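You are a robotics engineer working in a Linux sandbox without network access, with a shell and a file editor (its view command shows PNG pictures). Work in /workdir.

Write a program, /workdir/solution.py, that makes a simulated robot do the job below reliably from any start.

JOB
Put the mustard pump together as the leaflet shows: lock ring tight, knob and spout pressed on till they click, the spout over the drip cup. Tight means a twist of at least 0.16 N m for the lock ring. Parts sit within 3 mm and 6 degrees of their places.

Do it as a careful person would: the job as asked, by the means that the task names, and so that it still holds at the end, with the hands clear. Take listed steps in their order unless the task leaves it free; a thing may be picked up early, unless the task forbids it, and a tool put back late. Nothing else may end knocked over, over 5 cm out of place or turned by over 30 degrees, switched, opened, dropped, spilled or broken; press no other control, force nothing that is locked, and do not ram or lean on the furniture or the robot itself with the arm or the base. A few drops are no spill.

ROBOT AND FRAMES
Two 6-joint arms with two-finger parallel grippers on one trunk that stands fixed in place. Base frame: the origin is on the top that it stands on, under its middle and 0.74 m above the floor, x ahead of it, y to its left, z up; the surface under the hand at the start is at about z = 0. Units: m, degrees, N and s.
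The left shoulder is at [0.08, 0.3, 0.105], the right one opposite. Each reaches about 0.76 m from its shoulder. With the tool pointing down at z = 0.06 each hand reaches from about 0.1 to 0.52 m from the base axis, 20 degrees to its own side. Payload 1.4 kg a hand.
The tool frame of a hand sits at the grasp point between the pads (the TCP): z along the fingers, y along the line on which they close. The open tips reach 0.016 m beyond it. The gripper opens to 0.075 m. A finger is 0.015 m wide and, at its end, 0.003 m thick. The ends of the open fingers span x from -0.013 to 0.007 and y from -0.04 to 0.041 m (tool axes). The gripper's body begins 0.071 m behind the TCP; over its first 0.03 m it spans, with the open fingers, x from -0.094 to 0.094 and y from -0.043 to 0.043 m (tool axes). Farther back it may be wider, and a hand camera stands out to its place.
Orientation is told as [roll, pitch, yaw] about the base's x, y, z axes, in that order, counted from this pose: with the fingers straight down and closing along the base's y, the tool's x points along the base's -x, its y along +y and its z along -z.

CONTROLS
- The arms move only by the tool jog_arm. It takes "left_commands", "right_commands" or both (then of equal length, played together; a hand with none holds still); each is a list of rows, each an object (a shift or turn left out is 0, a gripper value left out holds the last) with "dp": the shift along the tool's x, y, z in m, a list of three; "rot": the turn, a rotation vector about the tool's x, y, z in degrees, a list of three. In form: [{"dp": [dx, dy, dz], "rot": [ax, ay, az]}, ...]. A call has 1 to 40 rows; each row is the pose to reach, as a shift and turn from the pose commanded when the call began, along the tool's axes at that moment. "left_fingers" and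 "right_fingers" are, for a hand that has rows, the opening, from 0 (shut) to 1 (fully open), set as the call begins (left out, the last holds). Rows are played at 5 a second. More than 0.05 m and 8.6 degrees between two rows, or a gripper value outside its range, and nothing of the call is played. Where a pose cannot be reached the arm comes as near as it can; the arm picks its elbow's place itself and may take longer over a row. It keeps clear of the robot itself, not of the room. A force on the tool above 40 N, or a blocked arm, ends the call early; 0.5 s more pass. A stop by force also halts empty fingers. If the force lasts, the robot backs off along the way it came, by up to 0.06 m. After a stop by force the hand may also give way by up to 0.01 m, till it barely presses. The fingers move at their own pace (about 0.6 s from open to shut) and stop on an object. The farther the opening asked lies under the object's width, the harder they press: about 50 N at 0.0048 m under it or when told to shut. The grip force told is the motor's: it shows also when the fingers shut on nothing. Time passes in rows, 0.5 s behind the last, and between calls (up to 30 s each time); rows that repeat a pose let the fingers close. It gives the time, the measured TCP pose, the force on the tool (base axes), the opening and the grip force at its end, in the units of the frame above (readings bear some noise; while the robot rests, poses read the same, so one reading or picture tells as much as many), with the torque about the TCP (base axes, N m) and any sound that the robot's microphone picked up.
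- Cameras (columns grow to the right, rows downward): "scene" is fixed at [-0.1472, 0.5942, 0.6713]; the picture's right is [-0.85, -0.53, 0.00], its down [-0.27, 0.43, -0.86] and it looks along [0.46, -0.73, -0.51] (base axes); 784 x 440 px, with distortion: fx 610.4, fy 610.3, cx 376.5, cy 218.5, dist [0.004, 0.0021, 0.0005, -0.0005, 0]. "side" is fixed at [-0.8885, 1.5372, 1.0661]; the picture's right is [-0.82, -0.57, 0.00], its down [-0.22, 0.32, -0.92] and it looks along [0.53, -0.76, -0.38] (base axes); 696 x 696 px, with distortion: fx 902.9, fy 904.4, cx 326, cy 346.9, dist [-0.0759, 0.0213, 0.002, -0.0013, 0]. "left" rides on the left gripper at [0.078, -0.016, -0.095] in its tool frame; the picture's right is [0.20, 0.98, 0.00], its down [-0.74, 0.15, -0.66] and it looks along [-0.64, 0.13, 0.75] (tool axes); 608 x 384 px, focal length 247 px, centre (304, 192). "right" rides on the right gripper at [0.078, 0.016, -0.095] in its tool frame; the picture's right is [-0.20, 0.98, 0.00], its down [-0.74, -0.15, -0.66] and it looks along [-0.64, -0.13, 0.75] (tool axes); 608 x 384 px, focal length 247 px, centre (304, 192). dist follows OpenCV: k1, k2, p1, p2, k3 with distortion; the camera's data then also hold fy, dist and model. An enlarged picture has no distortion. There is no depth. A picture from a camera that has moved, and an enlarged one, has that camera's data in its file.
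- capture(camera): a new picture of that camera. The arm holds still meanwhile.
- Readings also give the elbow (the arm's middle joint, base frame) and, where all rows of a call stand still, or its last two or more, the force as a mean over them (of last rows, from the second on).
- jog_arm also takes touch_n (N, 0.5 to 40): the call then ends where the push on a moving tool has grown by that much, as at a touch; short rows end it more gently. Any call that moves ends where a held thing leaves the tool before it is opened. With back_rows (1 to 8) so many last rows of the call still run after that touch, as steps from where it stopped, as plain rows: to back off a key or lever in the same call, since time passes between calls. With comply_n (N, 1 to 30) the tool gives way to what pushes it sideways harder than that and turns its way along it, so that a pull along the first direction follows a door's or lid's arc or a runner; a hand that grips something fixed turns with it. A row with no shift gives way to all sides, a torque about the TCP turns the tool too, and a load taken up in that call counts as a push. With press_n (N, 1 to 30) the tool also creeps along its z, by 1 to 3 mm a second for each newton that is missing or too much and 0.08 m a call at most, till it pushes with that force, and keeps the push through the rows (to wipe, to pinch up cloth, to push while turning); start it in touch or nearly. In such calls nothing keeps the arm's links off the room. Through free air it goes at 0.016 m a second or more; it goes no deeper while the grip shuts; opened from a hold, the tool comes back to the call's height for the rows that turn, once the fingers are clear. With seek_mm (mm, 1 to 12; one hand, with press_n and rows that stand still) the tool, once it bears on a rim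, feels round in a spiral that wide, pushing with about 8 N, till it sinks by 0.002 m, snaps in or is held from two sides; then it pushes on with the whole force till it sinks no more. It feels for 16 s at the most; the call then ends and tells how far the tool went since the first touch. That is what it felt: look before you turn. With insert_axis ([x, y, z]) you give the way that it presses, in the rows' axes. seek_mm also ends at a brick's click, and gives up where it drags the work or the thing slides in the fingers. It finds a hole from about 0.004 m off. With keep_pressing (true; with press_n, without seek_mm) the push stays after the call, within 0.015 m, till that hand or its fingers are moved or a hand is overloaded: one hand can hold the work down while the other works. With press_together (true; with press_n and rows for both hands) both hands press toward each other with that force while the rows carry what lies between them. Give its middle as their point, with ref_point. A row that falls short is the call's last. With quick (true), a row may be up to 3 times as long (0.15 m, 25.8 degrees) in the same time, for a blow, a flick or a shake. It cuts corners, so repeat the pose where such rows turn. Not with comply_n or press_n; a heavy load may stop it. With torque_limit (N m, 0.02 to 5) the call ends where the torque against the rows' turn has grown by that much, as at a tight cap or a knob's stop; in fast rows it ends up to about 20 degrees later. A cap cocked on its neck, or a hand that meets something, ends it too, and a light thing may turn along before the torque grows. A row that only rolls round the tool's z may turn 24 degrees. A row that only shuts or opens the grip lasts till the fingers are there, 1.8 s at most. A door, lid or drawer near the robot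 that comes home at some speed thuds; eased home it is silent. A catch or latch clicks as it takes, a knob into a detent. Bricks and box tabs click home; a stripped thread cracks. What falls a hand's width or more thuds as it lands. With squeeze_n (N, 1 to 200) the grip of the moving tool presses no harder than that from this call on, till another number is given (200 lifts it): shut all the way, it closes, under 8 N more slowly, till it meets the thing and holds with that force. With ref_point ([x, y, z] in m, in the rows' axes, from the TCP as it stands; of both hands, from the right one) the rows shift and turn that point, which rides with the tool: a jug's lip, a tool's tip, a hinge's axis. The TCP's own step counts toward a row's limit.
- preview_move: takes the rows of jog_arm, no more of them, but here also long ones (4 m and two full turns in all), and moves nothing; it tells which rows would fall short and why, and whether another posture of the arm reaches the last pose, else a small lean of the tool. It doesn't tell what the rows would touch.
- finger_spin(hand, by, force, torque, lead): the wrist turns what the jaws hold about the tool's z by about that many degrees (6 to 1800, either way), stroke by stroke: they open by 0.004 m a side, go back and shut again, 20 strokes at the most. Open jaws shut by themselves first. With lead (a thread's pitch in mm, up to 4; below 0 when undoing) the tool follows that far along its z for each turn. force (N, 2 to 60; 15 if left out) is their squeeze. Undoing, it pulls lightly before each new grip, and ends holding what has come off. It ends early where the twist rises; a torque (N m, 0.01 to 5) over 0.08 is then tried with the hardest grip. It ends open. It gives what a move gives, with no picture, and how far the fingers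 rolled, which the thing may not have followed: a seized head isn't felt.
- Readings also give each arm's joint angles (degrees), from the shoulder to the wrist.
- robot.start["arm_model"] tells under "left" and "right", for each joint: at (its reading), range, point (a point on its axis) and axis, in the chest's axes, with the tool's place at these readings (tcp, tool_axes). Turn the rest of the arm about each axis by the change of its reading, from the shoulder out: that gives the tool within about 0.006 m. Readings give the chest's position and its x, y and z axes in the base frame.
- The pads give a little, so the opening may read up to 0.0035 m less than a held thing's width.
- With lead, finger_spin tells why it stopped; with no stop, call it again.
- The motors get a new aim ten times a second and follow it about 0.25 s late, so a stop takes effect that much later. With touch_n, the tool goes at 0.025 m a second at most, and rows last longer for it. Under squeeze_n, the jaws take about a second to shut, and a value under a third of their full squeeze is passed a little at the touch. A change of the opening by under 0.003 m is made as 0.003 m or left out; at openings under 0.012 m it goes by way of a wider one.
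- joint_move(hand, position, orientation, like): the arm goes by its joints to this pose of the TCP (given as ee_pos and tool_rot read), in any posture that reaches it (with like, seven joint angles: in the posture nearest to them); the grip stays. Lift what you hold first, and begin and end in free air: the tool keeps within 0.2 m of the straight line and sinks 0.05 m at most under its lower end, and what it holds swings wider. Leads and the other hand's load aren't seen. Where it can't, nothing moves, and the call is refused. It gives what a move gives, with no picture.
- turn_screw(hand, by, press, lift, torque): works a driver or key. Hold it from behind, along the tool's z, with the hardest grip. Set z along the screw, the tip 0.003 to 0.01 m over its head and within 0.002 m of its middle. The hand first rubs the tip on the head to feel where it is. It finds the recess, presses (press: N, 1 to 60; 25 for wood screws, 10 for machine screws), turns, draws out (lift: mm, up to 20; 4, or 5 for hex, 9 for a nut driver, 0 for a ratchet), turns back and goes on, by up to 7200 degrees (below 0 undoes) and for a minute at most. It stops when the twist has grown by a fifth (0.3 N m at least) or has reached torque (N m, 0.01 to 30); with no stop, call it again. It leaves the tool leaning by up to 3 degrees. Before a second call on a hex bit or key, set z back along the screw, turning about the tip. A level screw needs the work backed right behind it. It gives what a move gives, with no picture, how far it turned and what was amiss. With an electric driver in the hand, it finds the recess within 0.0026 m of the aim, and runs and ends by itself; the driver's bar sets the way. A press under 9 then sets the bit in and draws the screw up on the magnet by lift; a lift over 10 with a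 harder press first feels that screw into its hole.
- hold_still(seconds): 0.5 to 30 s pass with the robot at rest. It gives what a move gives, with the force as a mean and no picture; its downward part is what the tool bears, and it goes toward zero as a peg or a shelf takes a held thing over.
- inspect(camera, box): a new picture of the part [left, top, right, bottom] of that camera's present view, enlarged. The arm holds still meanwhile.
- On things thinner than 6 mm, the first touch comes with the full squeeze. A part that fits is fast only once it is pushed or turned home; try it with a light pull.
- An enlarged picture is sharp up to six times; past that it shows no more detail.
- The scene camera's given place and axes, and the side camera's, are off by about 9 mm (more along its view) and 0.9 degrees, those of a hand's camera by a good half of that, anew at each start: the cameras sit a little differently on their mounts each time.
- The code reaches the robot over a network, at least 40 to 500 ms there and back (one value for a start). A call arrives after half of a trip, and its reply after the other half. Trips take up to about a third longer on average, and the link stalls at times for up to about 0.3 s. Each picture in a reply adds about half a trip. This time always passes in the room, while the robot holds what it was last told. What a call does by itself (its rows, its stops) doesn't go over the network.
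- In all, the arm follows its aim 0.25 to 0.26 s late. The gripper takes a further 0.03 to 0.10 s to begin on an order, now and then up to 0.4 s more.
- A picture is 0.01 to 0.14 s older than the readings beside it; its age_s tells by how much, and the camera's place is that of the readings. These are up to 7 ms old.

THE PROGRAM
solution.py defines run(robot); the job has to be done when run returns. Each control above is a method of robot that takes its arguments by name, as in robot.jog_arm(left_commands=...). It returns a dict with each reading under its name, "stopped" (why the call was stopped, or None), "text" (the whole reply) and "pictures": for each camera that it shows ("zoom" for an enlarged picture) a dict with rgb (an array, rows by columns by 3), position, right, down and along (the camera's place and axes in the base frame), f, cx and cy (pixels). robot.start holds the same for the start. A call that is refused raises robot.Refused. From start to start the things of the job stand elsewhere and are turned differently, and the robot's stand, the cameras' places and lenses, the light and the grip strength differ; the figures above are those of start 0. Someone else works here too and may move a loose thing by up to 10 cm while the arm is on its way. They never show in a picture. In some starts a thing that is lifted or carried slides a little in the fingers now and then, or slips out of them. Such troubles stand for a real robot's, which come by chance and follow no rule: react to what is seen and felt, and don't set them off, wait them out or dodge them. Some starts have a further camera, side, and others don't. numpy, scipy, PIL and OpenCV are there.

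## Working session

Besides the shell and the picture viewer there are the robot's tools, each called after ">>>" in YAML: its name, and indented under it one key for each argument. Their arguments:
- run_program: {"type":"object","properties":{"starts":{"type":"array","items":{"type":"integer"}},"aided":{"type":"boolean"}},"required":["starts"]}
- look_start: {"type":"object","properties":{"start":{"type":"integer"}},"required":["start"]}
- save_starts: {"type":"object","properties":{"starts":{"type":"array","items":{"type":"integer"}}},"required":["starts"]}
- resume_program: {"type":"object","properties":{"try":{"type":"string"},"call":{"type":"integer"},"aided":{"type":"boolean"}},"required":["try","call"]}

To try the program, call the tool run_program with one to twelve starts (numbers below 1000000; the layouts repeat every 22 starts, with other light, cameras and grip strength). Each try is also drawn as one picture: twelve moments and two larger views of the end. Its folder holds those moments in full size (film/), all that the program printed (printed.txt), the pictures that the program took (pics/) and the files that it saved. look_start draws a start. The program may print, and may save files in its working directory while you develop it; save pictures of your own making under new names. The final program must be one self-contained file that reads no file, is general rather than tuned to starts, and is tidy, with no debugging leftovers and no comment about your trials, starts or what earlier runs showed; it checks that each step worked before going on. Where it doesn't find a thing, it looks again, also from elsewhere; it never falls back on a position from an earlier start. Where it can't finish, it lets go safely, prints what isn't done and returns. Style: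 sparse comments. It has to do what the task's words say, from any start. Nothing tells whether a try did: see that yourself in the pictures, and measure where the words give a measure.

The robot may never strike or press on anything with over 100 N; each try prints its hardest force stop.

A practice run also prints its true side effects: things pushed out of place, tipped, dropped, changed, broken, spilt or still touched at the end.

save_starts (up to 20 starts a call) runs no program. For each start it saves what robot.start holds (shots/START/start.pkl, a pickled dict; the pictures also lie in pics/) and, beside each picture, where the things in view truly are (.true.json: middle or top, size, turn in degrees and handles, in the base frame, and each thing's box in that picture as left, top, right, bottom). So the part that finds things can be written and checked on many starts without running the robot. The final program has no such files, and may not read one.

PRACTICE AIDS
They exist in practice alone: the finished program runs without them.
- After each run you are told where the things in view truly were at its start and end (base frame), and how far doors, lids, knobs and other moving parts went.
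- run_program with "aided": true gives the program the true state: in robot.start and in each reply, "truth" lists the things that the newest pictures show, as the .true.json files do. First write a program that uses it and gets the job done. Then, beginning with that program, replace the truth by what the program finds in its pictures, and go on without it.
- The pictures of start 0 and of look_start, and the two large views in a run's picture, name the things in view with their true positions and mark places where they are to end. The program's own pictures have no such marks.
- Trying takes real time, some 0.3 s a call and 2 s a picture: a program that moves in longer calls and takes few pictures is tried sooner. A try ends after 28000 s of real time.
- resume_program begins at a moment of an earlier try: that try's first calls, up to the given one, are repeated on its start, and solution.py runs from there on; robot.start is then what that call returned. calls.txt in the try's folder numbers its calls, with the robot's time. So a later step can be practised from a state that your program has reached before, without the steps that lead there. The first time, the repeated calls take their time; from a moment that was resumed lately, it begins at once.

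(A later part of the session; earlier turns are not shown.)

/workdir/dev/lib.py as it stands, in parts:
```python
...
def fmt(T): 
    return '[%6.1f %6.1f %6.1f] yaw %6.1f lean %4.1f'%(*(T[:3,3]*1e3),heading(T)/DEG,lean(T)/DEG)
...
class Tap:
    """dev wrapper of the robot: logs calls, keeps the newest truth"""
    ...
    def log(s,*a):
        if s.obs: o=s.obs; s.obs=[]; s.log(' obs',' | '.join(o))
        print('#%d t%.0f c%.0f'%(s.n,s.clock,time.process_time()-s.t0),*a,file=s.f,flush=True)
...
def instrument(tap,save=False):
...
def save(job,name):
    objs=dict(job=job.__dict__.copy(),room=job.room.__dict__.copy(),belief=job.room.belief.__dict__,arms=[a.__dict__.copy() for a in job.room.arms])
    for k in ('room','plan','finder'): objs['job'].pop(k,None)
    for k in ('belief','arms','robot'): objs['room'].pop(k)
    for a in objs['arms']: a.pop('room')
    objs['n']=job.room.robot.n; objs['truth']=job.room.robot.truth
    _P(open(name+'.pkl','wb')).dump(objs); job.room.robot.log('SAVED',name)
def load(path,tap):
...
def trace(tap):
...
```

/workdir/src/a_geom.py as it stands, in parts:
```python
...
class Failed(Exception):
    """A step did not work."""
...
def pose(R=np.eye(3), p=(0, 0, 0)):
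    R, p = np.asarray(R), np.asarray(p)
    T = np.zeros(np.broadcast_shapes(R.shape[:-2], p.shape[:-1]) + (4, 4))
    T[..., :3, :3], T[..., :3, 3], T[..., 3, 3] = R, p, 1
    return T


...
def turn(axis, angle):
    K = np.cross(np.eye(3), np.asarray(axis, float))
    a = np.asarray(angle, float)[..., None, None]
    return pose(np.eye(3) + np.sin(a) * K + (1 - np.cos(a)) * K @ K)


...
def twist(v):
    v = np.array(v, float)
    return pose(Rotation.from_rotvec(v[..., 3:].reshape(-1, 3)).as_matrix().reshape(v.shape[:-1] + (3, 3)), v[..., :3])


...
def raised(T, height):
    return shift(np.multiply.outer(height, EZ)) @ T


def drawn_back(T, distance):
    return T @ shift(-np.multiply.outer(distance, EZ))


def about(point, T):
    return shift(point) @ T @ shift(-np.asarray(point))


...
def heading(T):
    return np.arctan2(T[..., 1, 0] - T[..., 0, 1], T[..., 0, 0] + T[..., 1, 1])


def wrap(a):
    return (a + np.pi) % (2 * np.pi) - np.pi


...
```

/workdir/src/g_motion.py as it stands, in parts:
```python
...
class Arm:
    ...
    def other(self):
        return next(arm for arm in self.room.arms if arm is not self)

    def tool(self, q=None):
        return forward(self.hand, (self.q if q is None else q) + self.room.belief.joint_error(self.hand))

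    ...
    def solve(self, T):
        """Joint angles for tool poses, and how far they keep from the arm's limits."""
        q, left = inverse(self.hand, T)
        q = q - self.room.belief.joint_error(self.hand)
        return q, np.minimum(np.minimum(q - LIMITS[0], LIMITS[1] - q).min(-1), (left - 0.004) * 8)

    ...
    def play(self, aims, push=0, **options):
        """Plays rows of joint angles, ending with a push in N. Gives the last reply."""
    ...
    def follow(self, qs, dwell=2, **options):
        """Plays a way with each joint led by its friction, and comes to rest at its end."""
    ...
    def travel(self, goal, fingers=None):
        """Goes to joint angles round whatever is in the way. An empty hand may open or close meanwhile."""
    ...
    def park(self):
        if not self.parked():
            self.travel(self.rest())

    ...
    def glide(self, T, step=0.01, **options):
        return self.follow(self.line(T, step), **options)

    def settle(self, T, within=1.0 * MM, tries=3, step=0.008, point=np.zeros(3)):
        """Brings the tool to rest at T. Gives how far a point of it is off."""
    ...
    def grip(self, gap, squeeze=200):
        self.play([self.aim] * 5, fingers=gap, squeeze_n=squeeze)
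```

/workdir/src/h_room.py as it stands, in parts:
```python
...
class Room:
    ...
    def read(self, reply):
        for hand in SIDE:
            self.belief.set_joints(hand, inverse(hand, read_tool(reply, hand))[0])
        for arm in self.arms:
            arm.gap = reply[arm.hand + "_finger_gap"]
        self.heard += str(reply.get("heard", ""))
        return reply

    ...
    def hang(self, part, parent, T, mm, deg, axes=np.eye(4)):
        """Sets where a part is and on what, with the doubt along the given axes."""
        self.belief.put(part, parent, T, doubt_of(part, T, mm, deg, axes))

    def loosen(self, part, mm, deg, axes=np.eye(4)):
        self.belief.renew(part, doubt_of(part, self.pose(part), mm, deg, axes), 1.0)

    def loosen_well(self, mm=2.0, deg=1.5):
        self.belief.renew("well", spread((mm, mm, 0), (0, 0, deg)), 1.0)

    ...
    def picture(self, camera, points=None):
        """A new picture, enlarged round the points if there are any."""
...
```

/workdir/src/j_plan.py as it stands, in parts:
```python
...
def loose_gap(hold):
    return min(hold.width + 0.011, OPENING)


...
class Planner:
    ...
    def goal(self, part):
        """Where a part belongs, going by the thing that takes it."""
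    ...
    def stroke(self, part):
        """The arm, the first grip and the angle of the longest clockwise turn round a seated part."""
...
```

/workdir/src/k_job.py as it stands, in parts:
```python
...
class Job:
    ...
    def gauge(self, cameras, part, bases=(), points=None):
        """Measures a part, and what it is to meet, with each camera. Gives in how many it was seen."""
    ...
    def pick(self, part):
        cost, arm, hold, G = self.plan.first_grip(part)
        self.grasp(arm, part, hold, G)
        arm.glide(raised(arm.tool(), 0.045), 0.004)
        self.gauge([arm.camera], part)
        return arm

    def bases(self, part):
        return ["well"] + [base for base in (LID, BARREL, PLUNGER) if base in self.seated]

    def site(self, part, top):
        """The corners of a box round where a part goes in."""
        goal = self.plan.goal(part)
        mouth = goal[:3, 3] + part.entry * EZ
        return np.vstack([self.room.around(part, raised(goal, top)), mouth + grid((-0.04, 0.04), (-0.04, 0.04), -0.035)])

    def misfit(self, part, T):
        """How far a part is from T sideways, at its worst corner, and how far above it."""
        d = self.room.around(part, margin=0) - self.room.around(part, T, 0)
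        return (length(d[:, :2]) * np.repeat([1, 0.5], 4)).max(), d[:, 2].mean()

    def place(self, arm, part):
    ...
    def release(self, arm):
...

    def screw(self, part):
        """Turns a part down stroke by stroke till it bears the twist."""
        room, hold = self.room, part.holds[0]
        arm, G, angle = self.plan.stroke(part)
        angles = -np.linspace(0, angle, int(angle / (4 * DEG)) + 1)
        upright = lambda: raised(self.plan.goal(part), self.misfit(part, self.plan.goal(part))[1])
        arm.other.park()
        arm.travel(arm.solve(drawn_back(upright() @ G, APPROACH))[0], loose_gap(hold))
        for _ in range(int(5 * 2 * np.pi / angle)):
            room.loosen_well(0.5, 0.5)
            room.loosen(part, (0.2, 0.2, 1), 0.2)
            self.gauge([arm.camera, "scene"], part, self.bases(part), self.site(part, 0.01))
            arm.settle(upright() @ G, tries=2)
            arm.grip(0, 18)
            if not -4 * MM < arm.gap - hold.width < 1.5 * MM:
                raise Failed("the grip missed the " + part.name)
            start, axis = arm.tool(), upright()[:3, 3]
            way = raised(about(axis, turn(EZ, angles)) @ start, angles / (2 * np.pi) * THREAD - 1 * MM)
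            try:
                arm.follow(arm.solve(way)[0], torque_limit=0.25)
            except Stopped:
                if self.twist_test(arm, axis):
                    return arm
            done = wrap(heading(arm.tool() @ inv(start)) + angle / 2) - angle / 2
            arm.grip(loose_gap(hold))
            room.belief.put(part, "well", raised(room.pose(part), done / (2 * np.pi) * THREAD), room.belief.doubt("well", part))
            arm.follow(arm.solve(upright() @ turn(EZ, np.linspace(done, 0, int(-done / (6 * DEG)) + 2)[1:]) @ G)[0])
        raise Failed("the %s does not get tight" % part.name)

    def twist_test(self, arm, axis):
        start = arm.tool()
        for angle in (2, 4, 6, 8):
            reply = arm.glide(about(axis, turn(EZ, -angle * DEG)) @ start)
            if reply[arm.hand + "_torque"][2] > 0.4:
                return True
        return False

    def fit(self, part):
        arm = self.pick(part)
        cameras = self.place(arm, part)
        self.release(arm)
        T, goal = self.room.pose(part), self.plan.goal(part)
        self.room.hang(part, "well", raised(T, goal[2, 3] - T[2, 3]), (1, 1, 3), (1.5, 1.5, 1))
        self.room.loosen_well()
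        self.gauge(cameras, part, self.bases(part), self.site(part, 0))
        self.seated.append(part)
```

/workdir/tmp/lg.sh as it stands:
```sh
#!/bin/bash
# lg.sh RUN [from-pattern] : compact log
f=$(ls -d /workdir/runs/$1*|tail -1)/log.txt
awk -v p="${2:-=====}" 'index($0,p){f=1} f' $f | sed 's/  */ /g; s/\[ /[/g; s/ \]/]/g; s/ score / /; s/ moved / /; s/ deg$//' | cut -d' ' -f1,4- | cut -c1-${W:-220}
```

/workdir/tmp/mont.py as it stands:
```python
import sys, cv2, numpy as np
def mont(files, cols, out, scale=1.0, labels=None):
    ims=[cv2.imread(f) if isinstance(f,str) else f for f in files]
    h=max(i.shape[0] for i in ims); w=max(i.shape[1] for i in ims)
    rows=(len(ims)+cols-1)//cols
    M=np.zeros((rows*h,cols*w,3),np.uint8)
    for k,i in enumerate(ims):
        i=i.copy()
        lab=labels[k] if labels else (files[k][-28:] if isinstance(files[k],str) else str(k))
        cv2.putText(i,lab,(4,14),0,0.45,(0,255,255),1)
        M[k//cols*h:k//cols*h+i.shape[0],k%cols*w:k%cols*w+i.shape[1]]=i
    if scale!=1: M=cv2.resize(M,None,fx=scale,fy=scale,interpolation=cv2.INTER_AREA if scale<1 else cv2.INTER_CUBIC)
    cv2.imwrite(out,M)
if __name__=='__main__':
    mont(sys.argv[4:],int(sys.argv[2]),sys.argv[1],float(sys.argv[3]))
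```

```bash
cd /workdir; W=250 tmp/lg.sh 025 '#' | grep -v ' grip' | awk '!/misfit/ || NR%4==0'
```

```text
#284 glide r z 230.7 [0.74 1.16 -0.96] F [2.0, 1.5, -0.6] T [0.04, 0.02, -0.05]
#285 travel l [-40 -25 85 60 90 0] [-3.45 1.6 2.35]
#286 travel r [-2 14 67 94 53 -79] [-7.79 1.06 -1.57]
#288 obs r:lid 0.58/170 1.5 | r:unger 0.90/26 0.1 | s:well 0.43!/13 0.2 | s:lid 0.64/205 0.2 | s:unger 0.81/50 0.2 | r: ring 0.85/149 0.9 | s: ring 0.83/149 0.4
#290 settle r [-1.86 -1.15 -1.24]
#291 misfit 27.3 h 9.2 [-0.22 -0.13]
#296 obs r:lid 0.70/114 1.4 | r:unger 0.90!/20 0.1 | s:well 0.34!/15 0.3 | s:lid 0.63/197 0.5 | s:unger 0.73/50 0.2 | r: ring 0.86/147 0.4 | s: ring 0.80/149 0.1
#298 settle r [0.4 0.73 0.6]
#304 obs r:lid 0.68/109 1.4 | r:unger 0.85/21 0.2 | s:well 0.14!/11 0.1 | s:lid 0.62/197 0.3 | s:unger 0.80/51 0.1 | r: ring 0.86/148 0.1 | s: ring 0.83/149 0.1
#304 misfit 27.6 h 7.2 [-0.47 -0.11]
#306 settle r [1.41 0.03 1.96]
#312 obs r:lid 0.71/108 0.9 | r:unger 0.89/23 0.1 | s:well 0.06!/8 0.0 | s:lid 0.64/196 0.4 | s:unger 0.82/52 0.2 | r: ring 0.88/147 0.1 | s: ring 0.79/150 0.1
#314 settle r [-2.12 -0.06 1.03]
#317 misfit 27.5 h 5.0 [-0.41 -0.16]
#320 obs r:lid 0.69/106 1.2 | r:unger 0.77/25 0.1 | s:well 0.14!/10 0.1 | s:lid 0.63/195 0.6 | s:unger 0.76/54 0.1 | r: ring 0.87/148 0.2 | s: ring 0.82/149 0.2
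#322 settle r [-0.87 -0.53 -0.63]
#323 misfit 27.5 h 5.0 [-0.39 -0.15]
#328 obs r:lid 0.70/104 1.0 | r:unger 0.92/25 0.2 | s:well 0.08!/13 0.1 | s:lid 0.65/196 0.5 | s:unger 0.76/55 0.1 | r: ring 0.84/149 0.2 | s: ring 0.82/149 0.1
#329 settle r [0.25 0.32 -0.65]
#335 obs r:lid 0.66/103 1.0 | r:unger 0.89/27 0.2 | s:well 0.12!/13 0.2 | s:lid 0.64/195 0.5 | s:unger 0.81/56 0.0 | r: ring 0.87/148 0.1 | s: ring 0.82/150 0.1
#335 misfit 27.5 h 2.9 [-0.38 -0.19]
#337 settle r [0.92 0.72 1.02]
#343 obs r:lid 0.69/100 1.4 | r:unger 0.88/28 0.2 | s:well 0.29!/9 0.0 | s:lid 0.66/192 0.3 | s:unger 0.84/58 0.0 | r: ring 0.90/148 0.1 | s: ring 0.81/150 0.0
#344 settle r [0.38 0.46 -0.28]
#347 misfit 27.6 h 0.7 [-0.44 -0.2]
#350 obs r:lid 0.71/100 0.5 | r:unger 0.86/29 0.1 | s:well 0.21!/7 0.1 | s:lid 0.67/190 0.2 | s:unger 0.81/58 0.1 | r: ring 0.89/148 0.2 | s: ring 0.85/149 0.1
#351 settle r [-0.75 0.61 0.07]
#352 misfit 27.6 h 0.7 [-0.48 -0.19]
#353 STOPPED stopped in row 22 (right hand): the torque grew by the amount asked; the commanded pose is now the measured one
#354 glide r z 176.2 [-0.38 1.58 -0.19] F [0.3, -0.9, 0.9] T [0.07, -0.02, 0.15]
#355 glide r z 176.2 [-0.4 1.05 -0.09] F [-0.1, -1.1, 0.1] T [0.08, 0.06, 0.4]
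#356 glide r z 176.2 [-0.21 1.02 -0.1] F [1.7, -2.5, -0.1] T [0.04, 0.13, 0.61]
#357 tight ring -164.0 [0.158, 0.181] well -89.0 [0.34, -0.207, 0.077] T [0.04, 0.13, 0.61] F [1.7, -2.5, -0.1] lag [-0.55 -0.76 0.95 -1.36 -2.7 -4.78] gap 0.0541
#357 SAVED s_tight
#359 glide r z 176.1 [-0.06 0.01 0.11] F [0.2, -1.4, -0.8] T [0.08, 0.28, 0.26]
#360 hard 3 ring -165.0 [0.158, 0.181] well -89.0 [0.34, -0.207, 0.077] T [0.08, 0.28, 0.26] F [0.2, -1.4, -0.8] lag [-0.46 -0.48 0.56 -0.79 -1.72 -3.01] gap 0.0536
#361 glide r z 176.1 [-0.11 -0.02 0.21] F [0.1, -4.3, 0.4] T [0.2, 0.22, 0.63]
#362 hard 5 ring -165.0 [0.158, 0.182] well -89.0 [0.34, -0.207, 0.077] T [0.2, 0.22, 0.63] F [0.1, -4.3, 0.4] lag [-0.8 -0.91 1.04 -1.45 -2.89 -4.87] gap 0.0536
#363 glide r z 176.1 [-0.31 0.4 0.89] F [0.5, -3.8, 0.1] T [0.06, -0.08, 0.76]
#364 hard 7 ring -166.0 [0.158, 0.182] well -89.0 [0.34, -0.206, 0.077] T [0.06, -0.08, 0.76] F [0.5, -3.8, 0.1] lag [-0.54 -0.87 0.86 -1.33 -2.62 -5.48] gap 0.0536
#365 glide r z 176.1 [-1.11 0.9 0.77] F [0.4, -3.3, -0.2] T [0.12, -0.1, 0.82]
#366 hard 9 ring -168.0 [0.158, 0.183] well -90.0 [0.339, -0.205, 0.077] T [0.12, -0.1, 0.82] F [0.4, -3.3, -0.2] lag [-0.39 -0.97 0.97 -1.36 -2.67 -5.94] gap 0.0536
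#367 glide r z 176.1 [-1.42 1.11 0.95] F [0.3, -3.8, -0.2] T [0.09, 0.08, 0.83]
#368 hard 11 ring -169.0 [0.158, 0.183] well -91.0 [0.339, -0.204, 0.077] T [0.09, 0.08, 0.83] F [0.3, -3.8, -0.2] lag [-0.25 -1.14 1.14 -1.59 -2.6 -6.55] gap 0.0536
#369 glide r z 176.1 [-1.99 1.57 1.42] F [-0.2, -4.5, 0.4] T [0.09, 0.06, 1.05]
#370 hard 14 ring -171.0 [0.159, 0.183] well -92.0 [0.338, -0.203, 0.077] T [0.09, 0.06, 1.05] F [-0.2, -4.5, 0.4] lag [-0.2 -1.51 1.48 -2.02 -2.87 -7.41] gap 0.0536
#371 glide r z 176.1 [-3.09 1.95 1.32] F [-0.1, -2.5, 0.9] T [0.05, -0.13, 0.89]
#372 hard 17 ring -174.0 [0.159, 0.183] well -95.0 [0.337, -0.199, 0.077] T [0.05, -0.13, 0.89] F [-0.1, -2.5, 0.9] lag [-0.08 -1.26 1.07 -1.35 -2.68 -6.7] gap 0.0536
#373 glide r z 176.1 [-4.27 2.72 1.46] F [-2.5, -3.0, 0.4] T [0.08, -0.16, 1.12]
#374 hard 20 ring -176.0 [0.159, 0.183] well -96.0 [0.336, -0.196, 0.077] T [0.08, -0.16, 1.12] F [-2.5, -3.0, 0.4] lag [-0.09 -1.52 1.25 -1.5 -3.24 -7.56] gap 0.0536
```

```bash
cd /workdir; python - <<'E'
f='src/k_job.py'; s=open(f).read()
a=s.index('    def screw('); b=s.index('    def fit(self, part):')
s=s[:a]+'''    def screw(self, part):
        """Turns a part down stroke by stroke till it bears the twist."""
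        room, hold = self.room, part.holds[0]
        arm, G, angle = self.plan.stroke(part)
        upright = lambda: raised(self.plan.goal(part), self.misfit(part, self.plan.goal(part))[1])
        arc = lambda a, b, step: np.linspace(a, b, int(abs(b - a) / (step * DEG)) + 2)[1:]
        sweep = lambda a, b: arm.follow(arm.solve(upright() @ turn(EZ, arc(a, b, 6)) @ G)[0])
        at, tight = -angle / 2, False
        arm.other.park()
        arm.travel(arm.solve(drawn_back(upright() @ turn(EZ, at) @ G, APPROACH))[0], loose_gap(hold))
        self.recheck(part, [arm.camera, "scene"], 1.5)
        arm.glide(upright() @ turn(EZ, at) @ G, 0.005)
        for _ in range(int(5 * 2 * np.pi / angle)):
            sweep(at, 0)
            self.recheck(part, [arm.camera], 0.5)
            arm.settle(upright() @ G, 1.5 * MM, tries=2)
            arm.grip(0, 18)
            start, axis, angles = arm.tool(), upright()[:3, 3], arc(0, -angle, 4)
            way = raised(about(axis, turn(EZ, angles)) @ start, angles / (2 * np.pi) * THREAD - 1 * MM)
            try:
                arm.follow(arm.solve(way)[0], torque_limit=0.22)
            except Stopped:
                tight = self.bears_twist(arm, axis)
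            at = wrap(heading(arm.tool() @ inv(start)) + angle / 2) - angle / 2
            arm.play([arm.q])
            arm.grip(loose_gap(hold))
            room.hang(part, "well", raised(upright(), max(at / (2 * np.pi) * THREAD, self.plan.goal(part)[2, 3] - axis[2])), 0.5, 0.3)
            if tight:
                break
        sweep(at, -angle / 2)
        arm.glide(drawn_back(arm.tool(), APPROACH), 0.007)
        if not tight:
            raise Failed("the %s does not get tight" % part.name)
        return [arm.camera, "scene"]

    def bears_twist(self, arm, axis):
        start = arm.tool()
        return any(arm.glide(about(axis, turn(EZ, -angle * DEG)) @ start)[arm.hand + "_torque"][2] > 0.38
                   for angle in (3, 4, 5, 6.5, 8))

    def recheck(self, part, cameras, doubt):
        """Measures a part on the pump anew. Gives in how many pictures it was seen."""
        self.room.loosen_well(doubt, doubt)
        self.room.loosen(part, (0.5 * doubt, 0.5 * doubt, 2 * doubt), doubt)
        return self.gauge(cameras, part, self.bases(part), self.site(part, 0.01))

'''+s[b:]
open(f,'w').write(s)
E
cat > solution.py <<'E'
exec(open('/workdir/dev/lib.py').read())
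def run(robot):
    tap=Tap(robot); instrument(tap,True); trace(tap); job=load('/workdir/runs/025_start8/s_tight.pkl',tap); room=job.room; L=tap.log
    arm=room.arms[1]
    def state(tag):
        room.picture('scene'); t=tap.truth; r=tap.last
        L(tag,'knob',t['pump knob']['foot_top_z'],t['pump knob']['tilt'],'pl',t['pump plunger']['foot_top_z'],'well',t['mustard well']['centre'],'T',r[arm.hand+'_torque'],'F',r[arm.hand+'_ft_force'],'lag',(arm.q-arm.aim-arm.bend)/DEG,'est',fmt(inv(room.pose('well'))@room.pose(KNOB)))
    try:
        arm.play([arm.q]); arm.grip(0.067); arm.glide(drawn_back(arm.tool(),APPROACH),0.007); job.seated.append(RING)
        arm=job.pick(KNOB)
        KNOB.drops=np.array([0.008]); KNOB.entry=0.012
        cams=job.place(arm,KNOB); state('on')
        save(job,'s_knobon')
        T0=arm.tool()
        for F in (3,6,9,12,15,18,21,24,27,30):
            for _ in range(4):
                z=arm.tool()[2,3]
                arm.glide(raised(T0,z-T0[2,3]-0.002),0.002,push=F)
                if z-arm.tool()[2,3]<0.001: break
            state('F %d'%F)
            if 'click' in room.heard: break
        job.gauge(cams,KNOB,job.bases(KNOB),job.site(KNOB,0))
        for _ in range(6):
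            arm.glide(raised(T0,arm.tool()[2,3]-T0[2,3]+0.005),0.002); state('up')
            if arm.tool()[2,3]>T0[2,3]-0.006: break
        job.release(arm); state('free')
        job.gauge(cams,KNOB,job.bases(KNOB),job.site(KNOB,0))
    except Failed as e: print('FAILED',e); tap.log('FAILED',e)
E
```

```text
(no output)
```

>>> resume_program:
  try: "025_start8"
  call: 357
  aided: true

```text
start 8: the program ran to its end; ended at 786 s after 72 calls; force stops 0; side effects: none; picture: runs/026_start8/film.png
truly, at the start (base frame, m): drip cup middle [0.5, -0.253, 0.028], turned 50.0 degrees; pump lid middle [0.474, 0.06, 0.029], turned 174.0 degrees; pump barrel middle [0.244, -0.065, 0.076], turned -144.0 degrees; valve ball middle [0.29, -0.32, 0.03], turned 90.0 degrees; pump spring middle [0.39, -0.08, 0.057], turned -90.0 degrees; pump plunger middle [0.506, -0.386, 0.052], turned 144.0 degrees; lock ring middle [0.24, -0.385, 0.024], turned 164.0 degrees; pump knob middle [0.467, -0.467, 0.028], turned -142.0 degrees; pump spout middle [0.361, -0.442, 0.021], turned -105.0 degrees; red napkin middle [0.481, 0.276, 0.018], its own corners [[0.499, 0.269, 0.008], [0.533, 0.195, 0.01], [0.459, 0.161, 0.001], [0.379, 0.378, 0.001]], 33% lying open; blue peg tin middle [0.27, 0.34, 0.015], turned -90.0 degrees; clothes peg middle [0.26, 0.245, 0.006], turned -90.0 degrees; mustard well middle [0.34, -0.207, 0.077], turned -89.0 degrees; blue drying board middle [0.375, -0.205, 0.019], turned -90.0 degrees; green fry carton middle [0.37, 0.54, 0.012], turned -90.0 degrees; yellow t-shirt middle [0.341, -0.682, 0.032], its own corners (two of the hem, then the upper outer ends) [[0.345, -0.761, 0.001], [0.337, -0.689, 0.001], [0.439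, -0.633, 0.001], [0.264, -0.737, 0.001]], the middle of its top edge [0.363, -0.598, 0.005], 21% lying open
truly, at the end (base frame, m): drip cup middle [0.271, -0.208, 0.04], turned -13.0 degrees; pump lid middle [0.375, -0.207, 0.151], turned -89.0 degrees; pump plunger middle [0.393, -0.206, 0.189], turned 160.0 degrees; lock ring middle [0.393, -0.207, 0.169], turned -163.0 degrees; pump knob middle [0.393, -0.206, 0.233], turned -101.0 degrees; pump spout middle [0.361, -0.442, 0.021], turned -105.0 degrees; mustard well middle [0.34, -0.207, 0.077], turned -89.0 degrees; blue drying board middle [0.375, -0.205, 0.019], turned -90.0 degrees; pump leaflet middle [0.649, -0.239, 0.133], turned -90.0 degrees
truly, parts that move: pizza box lid flap turns from 90 (shut) to 0 (open) degrees: 0 at the start, 0 to 0 on the way, 0 at the end
```

```bash
cd /workdir; W=250 tmp/lg.sh 026 '#' | grep -v 'misfit'
```

```text
#359 grip r 67.0 0.1
#360 glide r z 215.9 [-0.46 -0.31 -0.19] F [0.6, -0.4, -0.6] T [0.0, 0.01, -0.04]
#361 travel r [-22 8 113 23 90 2] [7.97 4.34 -1.9]
#365 obs r:board 0.60/100 2.7 | r:knob 0.58/140 1.2 | s:knob 0.64/106 1.9
#365 settle r [2.07 1.71 -0.27]
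#368 obs r:knob 0.39!/136 0.4
#368 settle r [-0.19 0.11 -0.39]
#370 obs r:knob 0.36!/136 0.2
#370 grip r 40.3 53.5
#371 glide r z 81.1 [0.4 -0.72 -7.22] F [1.8, -0.8, -1.2] T [-0.01, 0.01, -0.01]
#373 obs r:knob 0.39!/104 0.5
#373 travel r [14 -1 74 70 86 -3] [-0.22 -0.02 -0.61]
#374 travel l [30 43 44 50 21 42] [-0.2 0.51 3.56]
#380 obs r:lid 0.83/34 0.8 | r:unger 0.90/57 0.4 | l:lid 0.96/21 3.2 | l:unger 0.55/57 1.3 | s:lid 0.51/78 0.2 | r:knob 0.43!/104 0.5 | l:knob 0.69/75 3.4 | s:knob 0.46/69 1.7
#380 settle r [0.63 -0.44 1.82]
#382 obs r:lid 0.94/33 1.1 | r:unger 0.91/58 0.2 | l:lid 0.77/37 1.8 | l:unger 0.79/58 0.8 | r:knob 0.41!/104 1.6 | l:knob 0.69/73 1.4
#384 settle r [-0.11 0.06 0.08]
#386 obs r:lid 0.87/31 0.6 | r:unger 0.90/53 0.2 | l:lid 0.78/41 0.9 | l:unger 0.85/58 0.6 | r:knob 0.44!/104 0.7 | l:knob 0.69/70 0.4
#387 glide r z 248.8 [1.08 0.16 -0.06] F [1.9, 0.5, 1.3] T [0.01, 0.03, -0.01]
#388 on knob [0.224, 0.256] 0 pl [0.149, 0.229] well [0.34, -0.207, 0.077] T [0.01, 0.03, -0.01] F [1.9, 0.5, 1.3] lag [-0.03 0.38 -0.31 0.21 0.09 0.12] est [20.0 -0.0 212.1] yaw -10.1 lean 0.1
#388 SAVED s_knobon
#389 glide r z 246.8 [-1.01 -0.15 -4.37] F [-2.0, -0.2, -1.8] T [0.04, -0.02, -0.01]
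#390 glide r z 240.4 [-0.19 0.08 1.46] F [-3.2, -0.3, 0.4] T [-0.01, 0.01, 0.01]
#391 F 3 knob [0.218, 0.249] 1 pl [0.149, 0.229] well [0.34, -0.207, 0.077] T [-0.01, 0.01, 0.01] F [-3.2, -0.3, 0.4] lag [0.03 -0.89 -0.7 -0.54 -0.08 0.03] est [20.0 0.1 205.2] yaw -10.1 lean 0.2
#392 glide r z 239.9 [0.11 -0.22 1.4] F [-1.6, -0.8, 6.4] T [-0.05, 0.12, -0.03]
#393 F 6 knob [0.218, 0.249] 1 pl [0.149, 0.229] well [0.34, -0.207, 0.077] T [-0.05, 0.12, -0.03] F [-1.6, -0.8, 6.4] lag [0.02 -1.46 -1.61 -0.94 -0.16 0.03] est [20.3 -0.3 204.6] yaw -10.2 lean 0.1
#394 glide r z 239.3 [0.23 -0.33 1.61] F [-3.9, -0.5, 7.8] T [-0.09, 0.05, -0.05]
#395 F 9 knob [0.218, 0.25] 1 pl [0.149, 0.229] well [0.34, -0.207, 0.077] T [-0.09, 0.05, -0.05] F [-3.9, -0.5, 7.8] lag [-0.04 -2.52 -1.91 -1.93 -0.37 0.01] est [20.5 -0.3 204.2] yaw -10.1 lean 0.5
#396 glide r z 238.9 [0.54 0.27 1.29] F [-1.6, -0.8, 12.9] T [-0.13, 0.12, -0.04]
#397 F 12 knob [0.218, 0.249] 1 pl [0.149, 0.229] well [0.34, -0.207, 0.077] T [-0.13, 0.12, -0.04] F [-1.6, -0.8, 12.9] lag [0.06 -2.96 -2.91 -2.24 -0.53 0.01] est [20.8 0.3 203.5] yaw -10.0 lean 0.3
#398 SOUND heard snap
#398 glide r z 238.2 [0.36 0.05 0.51] F [-4.5, -0.7, 13.9] T [-0.15, 0.15, -0.01]
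#399 glide r z 236.7 [0.46 0.15 2.1] F [-2.9, -1.4, 16.5] T [-0.09, 0.12, 0.02]
#400 F 15 knob [0.217, 0.248] 1 pl [0.149, 0.229] well [0.34, -0.207, 0.077] T [-0.09, 0.12, 0.02] F [-2.9, -1.4, 16.5] lag [0.02 -3.82 -3.64 -2.83 -0.73 -0.01] est [20.8 0.2 202.1] yaw -10.0 lean 0.5
#401 glide r z 236.8 [1.49 0.82 -1.23] F [-3.2, -1.0, 18.9] T [-0.11, 0.09, 0.01]
#402 glide r z 233.5 [1.2 -0.34 1.45] F [-7.1, -0.9, 14.4] T [-0.08, 0.18, -0.03]
#403 F 18 knob [0.216, 0.249] 1 pl [0.149, 0.229] well [0.34, -0.207, 0.077] T [-0.08, 0.18, -0.03] F [-7.1, -0.9, 14.4] lag [-0.1 -5.03 -3.52 -4.31 -0.9 -0.07] est [21.8 -0.3 198.4] yaw -10.0 lean 1.1
#404 glide r z 233.0 [2.52 0.31 0.87] F [-5.9, -0.9, 21.2] T [-0.07, 0.04, 0.02]
#405 glide r z 231.9 [2.42 0.51 0.7] F [-4.9, -2.1, 22.4] T [-0.08, 0.12, 0.01]
#406 glide r z 230.6 [3.32 0.44 2.02] F [-4.2, -1.7, 22.7] T [-0.09, 0.07, 0.01]
#407 F 21 knob [0.217, 0.249] 1 pl [0.149, 0.23] well [0.34, -0.207, 0.077] T [-0.09, 0.07, 0.01] F [-4.2, -1.7, 22.7] lag [-0.03 -5.14 -5.01 -4.6 -0.96 0.07] est [23.9 0.4 196.0] yaw -10.1 lean 1.0
#408 glide r z 230.6 [3.82 0.85 1.6] F [-6.3, -1.6, 22.8] T [-0.04, 0.1, 0.05]
#409 F 24 knob [0.216, 0.249] 2 pl [0.148, 0.23] well [0.34, -0.207, 0.077] T [-0.04, 0.1, 0.05] F [-6.3, -1.6, 22.8] lag [0.06 -5.75 -5.75 -5.21 -1.02 0.07] est [24.4 0.8 195.6] yaw -10.1 lean 1.0
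#410 glide r z 230.2 [5.52 1.09 1.52] F [-6.6, -1.5, 27.4] T [-0.06, 0.02, 0.02]
#411 F 27 knob [0.216, 0.25] 3 pl [0.148, 0.23] well [0.34, -0.207, 0.077] T [-0.06, 0.02, 0.02] F [-6.6, -1.5, 27.4] lag [0.07 -6.39 -6.4 -6.19 -1.08 0.11] est [26.2 1.0 195.2] yaw -10.1 lean 1.3
#412 glide r z 229.7 [5.92 0.89 1.6] F [-7.9, -2.1, 28.0] T [-0.04, -0.04, -0.02]
#413 F 30 knob [0.215, 0.25] 4 pl [0.148, 0.23] well [0.34, -0.207, 0.077] T [-0.04, -0.04, -0.02] F [-7.9, -2.1, 28.0] lag [0.01 -7.02 -7.26 -6.67 -1.26 0.08] est [26.6 0.8 194.8] yaw -10.1 lean 1.3
#416 obs r:lid 0.17!/18 0.6 | r:unger 0.80/25 0.8 | l:lid 0.82/56 1.3 | l:unger 0.10!/24 0.0 | s:lid 0.49/78 0.2
#416 SLIP [-2.75 -1.03 11.2]
#417 obs r:knob 0.15!/110 0.2 | l:knob 0.71/43 0.3 | s:knob 0.59/29 0.2
#417 glide r z 236.0 [6.3 2.09 5.04] F [-0.1, -0.5, -2.9] T [0.09, -0.3, -0.05]
#418 up knob [0.215, 0.252] 6 pl [0.149, 0.231] well [0.34, -0.207, 0.077] T [0.09, -0.3, -0.05] F [-0.1, -0.5, -2.9] lag [-0.02 0.03 -0.23 -1.55 -0.23 0.04] est [24.1 0.8 215.8] yaw -10.1 lean 4.1
#419 glide r z 246.1 [5.72 2.01 -4.17] F [-2.0, -0.1, -7.2] T [0.07, -0.3, 0.05]
#420 up knob [0.216, 0.252] 6 pl [0.149, 0.232] well [0.34, -0.207, 0.077] T [0.07, -0.3, 0.05] F [-2.0, -0.1, -7.2] lag [0.01 0.59 0.77 -1.62 -0.2 -0.04] est [23.2 0.7 216.5] yaw -10.1 lean 5.6
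#421 glide r z 246.9 [4.57 2.16 -4.1] F [1.5, -0.1, -3.0] T [0.12, -0.27, -0.02]
#422 up knob [0.217, 0.253] 5 pl [0.15, 0.233] well [0.34, -0.207, 0.077] T [0.12, -0.27, -0.02] F [1.5, -0.1, -3.0] lag [0.15 0.54 0.7 -1.32 -0.05 -0.04] est [22.0 0.8 217.4] yaw -10.0 lean 5.8
#424 grip r 53.3 0.1
#425 glide r z 282.1 [0.69 1.25 0.39] F [-2.5, -0.2, -3.0] T [-0.01, -0.02, 0.0]
#426 free knob [0.217, 0.248] 0 pl [0.149, 0.229] well [0.34, -0.207, 0.077] T [-0.01, -0.02, 0.0] F [-2.5, -0.2, -3.0] lag [0.25 0.03 -0.01 -0.21 0.07 -0.04] est [22.0 0.8 217.4] yaw -10.0 lean 5.8
```

```bash
cd /workdir; cd runs/026_start8; ls o*knob*; cd ../..; python tmp/mont.py tmp/m.jpg 3 0.9 runs/026_start8/o36[3-4]_*knob.jpg runs/026_start8/o369_r_knob.jpg runs/026_start8/o385_*knob.jpg runs/026_start8/o429_[rl]_knob.jpg 2>&1 | tail -1
```

```text
o363_r_knob.jpg
o364_s_knob.jpg
o366_r_knob.jpg
o369_r_knob.jpg
o372_r_knob.jpg
o377_l_knob.jpg
o377_r_knob.jpg
o377_s_knob.jpg
o382_l_knob.jpg
o382_r_knob.jpg
o386_l_knob.jpg
o386_r_knob.jpg
o416_l_knob.jpg
o416_r_knob.jpg
o416_s_knob.jpg
o429_l_knob.jpg
o429_r_knob.jpg
o429_s_knob.jpg
AttributeError: 'NoneType' object has no attribute 'shape'
```

```bash
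cd /workdir; R=runs/026_start8; python tmp/mont.py tmp/m.jpg 3 0.9 $R/o363_r_knob.jpg $R/o364_s_knob.jpg $R/o369_r_knob.jpg $R/o386_l_knob.jpg $R/o386_r_knob.jpg $R/o429_r_knob.jpg
```

```text
(no output)
```

View /workdir/tmp/m.jpg

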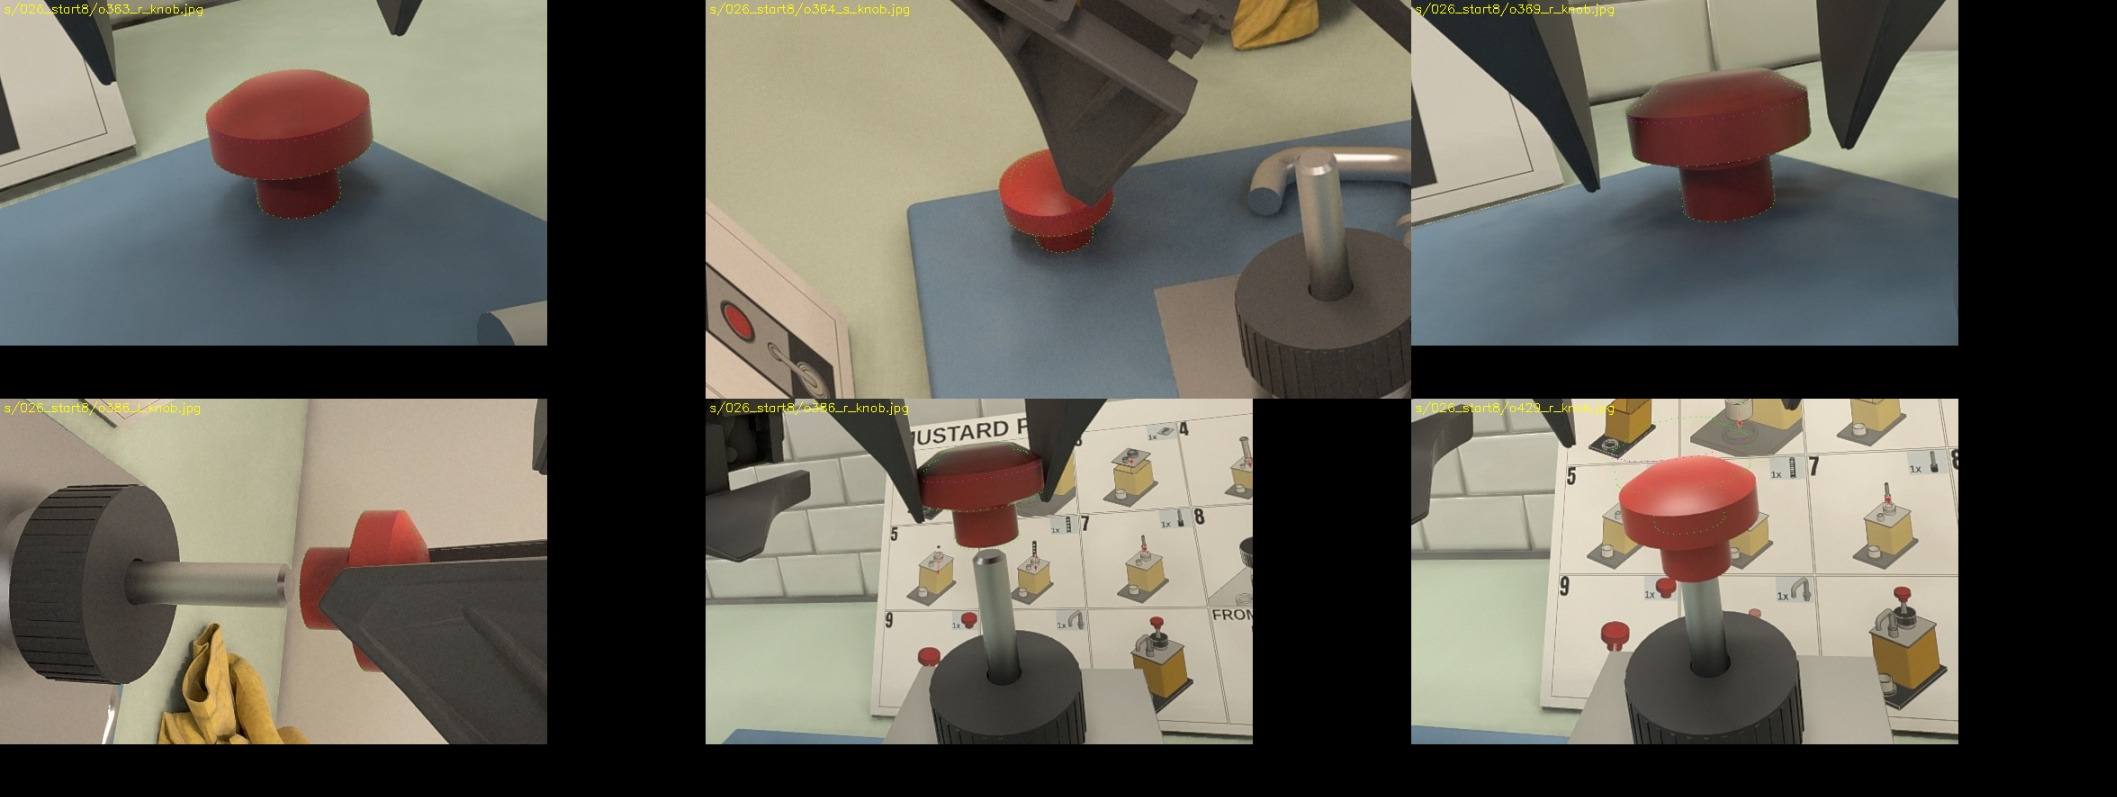

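```bash
cd /workdir; R=runs/026_start8; ls $R/pics | grep png | tr '\n' ' '; sed -n 360,387p $R/calls.txt | tr '\n' ';'; python - <<'E'
import cv2
a=cv2.imread('/workdir/runs/026_start8/o386_l_knob.jpg'); b=cv2.imread('/workdir/runs/026_start8/o369_r_knob.jpg')
a=cv2.resize(a[100:320,290:510],None,fx=4,fy=4,interpolation=cv2.INTER_CUBIC); b=cv2.resize(b[50:270,230:450],None,fx=4,fy=4,interpolation=cv2.INTER_CUBIC)
import numpy as np
cv2.imwrite('/workdir/tmp/m.jpg',np.hstack([a,b]))
E
```

```text
413_scene.png 418_right.png 419_zoom.png 420_zoom.png 422_zoom.png 425_zoom.png 428_zoom.png 431_zoom.png 432_zoom.png 433_zoom.png 438_zoom.png 439_zoom.png 442_zoom.png 443_zoom.png 445_scene.png 448_scene.png 450_scene.png 452_scene.png 454_scene.png 457_scene.png 460_scene.png 464_scene.png 466_scene.png 468_scene.png 470_scene.png 471_zoom.png 472_zoom.png 473_zoom.png 475_scene.png 477_scene.png 479_scene.png 483_scene.png 484_zoom.png 485_zoom.png 486_zoom.png 360 708.4 s jog_arm;361 714.0 s jog_arm;362 714.1 s capture;363 714.2 s inspect;364 714.4 s inspect;365 716.2 s jog_arm;366 716.2 s inspect;367 718.5 s jog_arm;368 719.9 s jog_arm;369 719.9 s inspect;370 721.8 s jog_arm;371 725.3 s jog_arm;372 725.4 s inspect;373 731.2 s jog_arm;374 737.8 s jog_arm;375 737.8 s inspect;376 737.9 s inspect;377 738.0 s inspect;378 740.6 s jog_arm;379 742.0 s jog_arm;380 743.3 s jog_arm;381 743.4 s inspect;382 743.5 s inspect;383 745.5 s jog_arm;384 746.9 s jog_arm;385 747.0 s inspect;386 747.0 s inspect;387 750.1 s jog_arm;
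```

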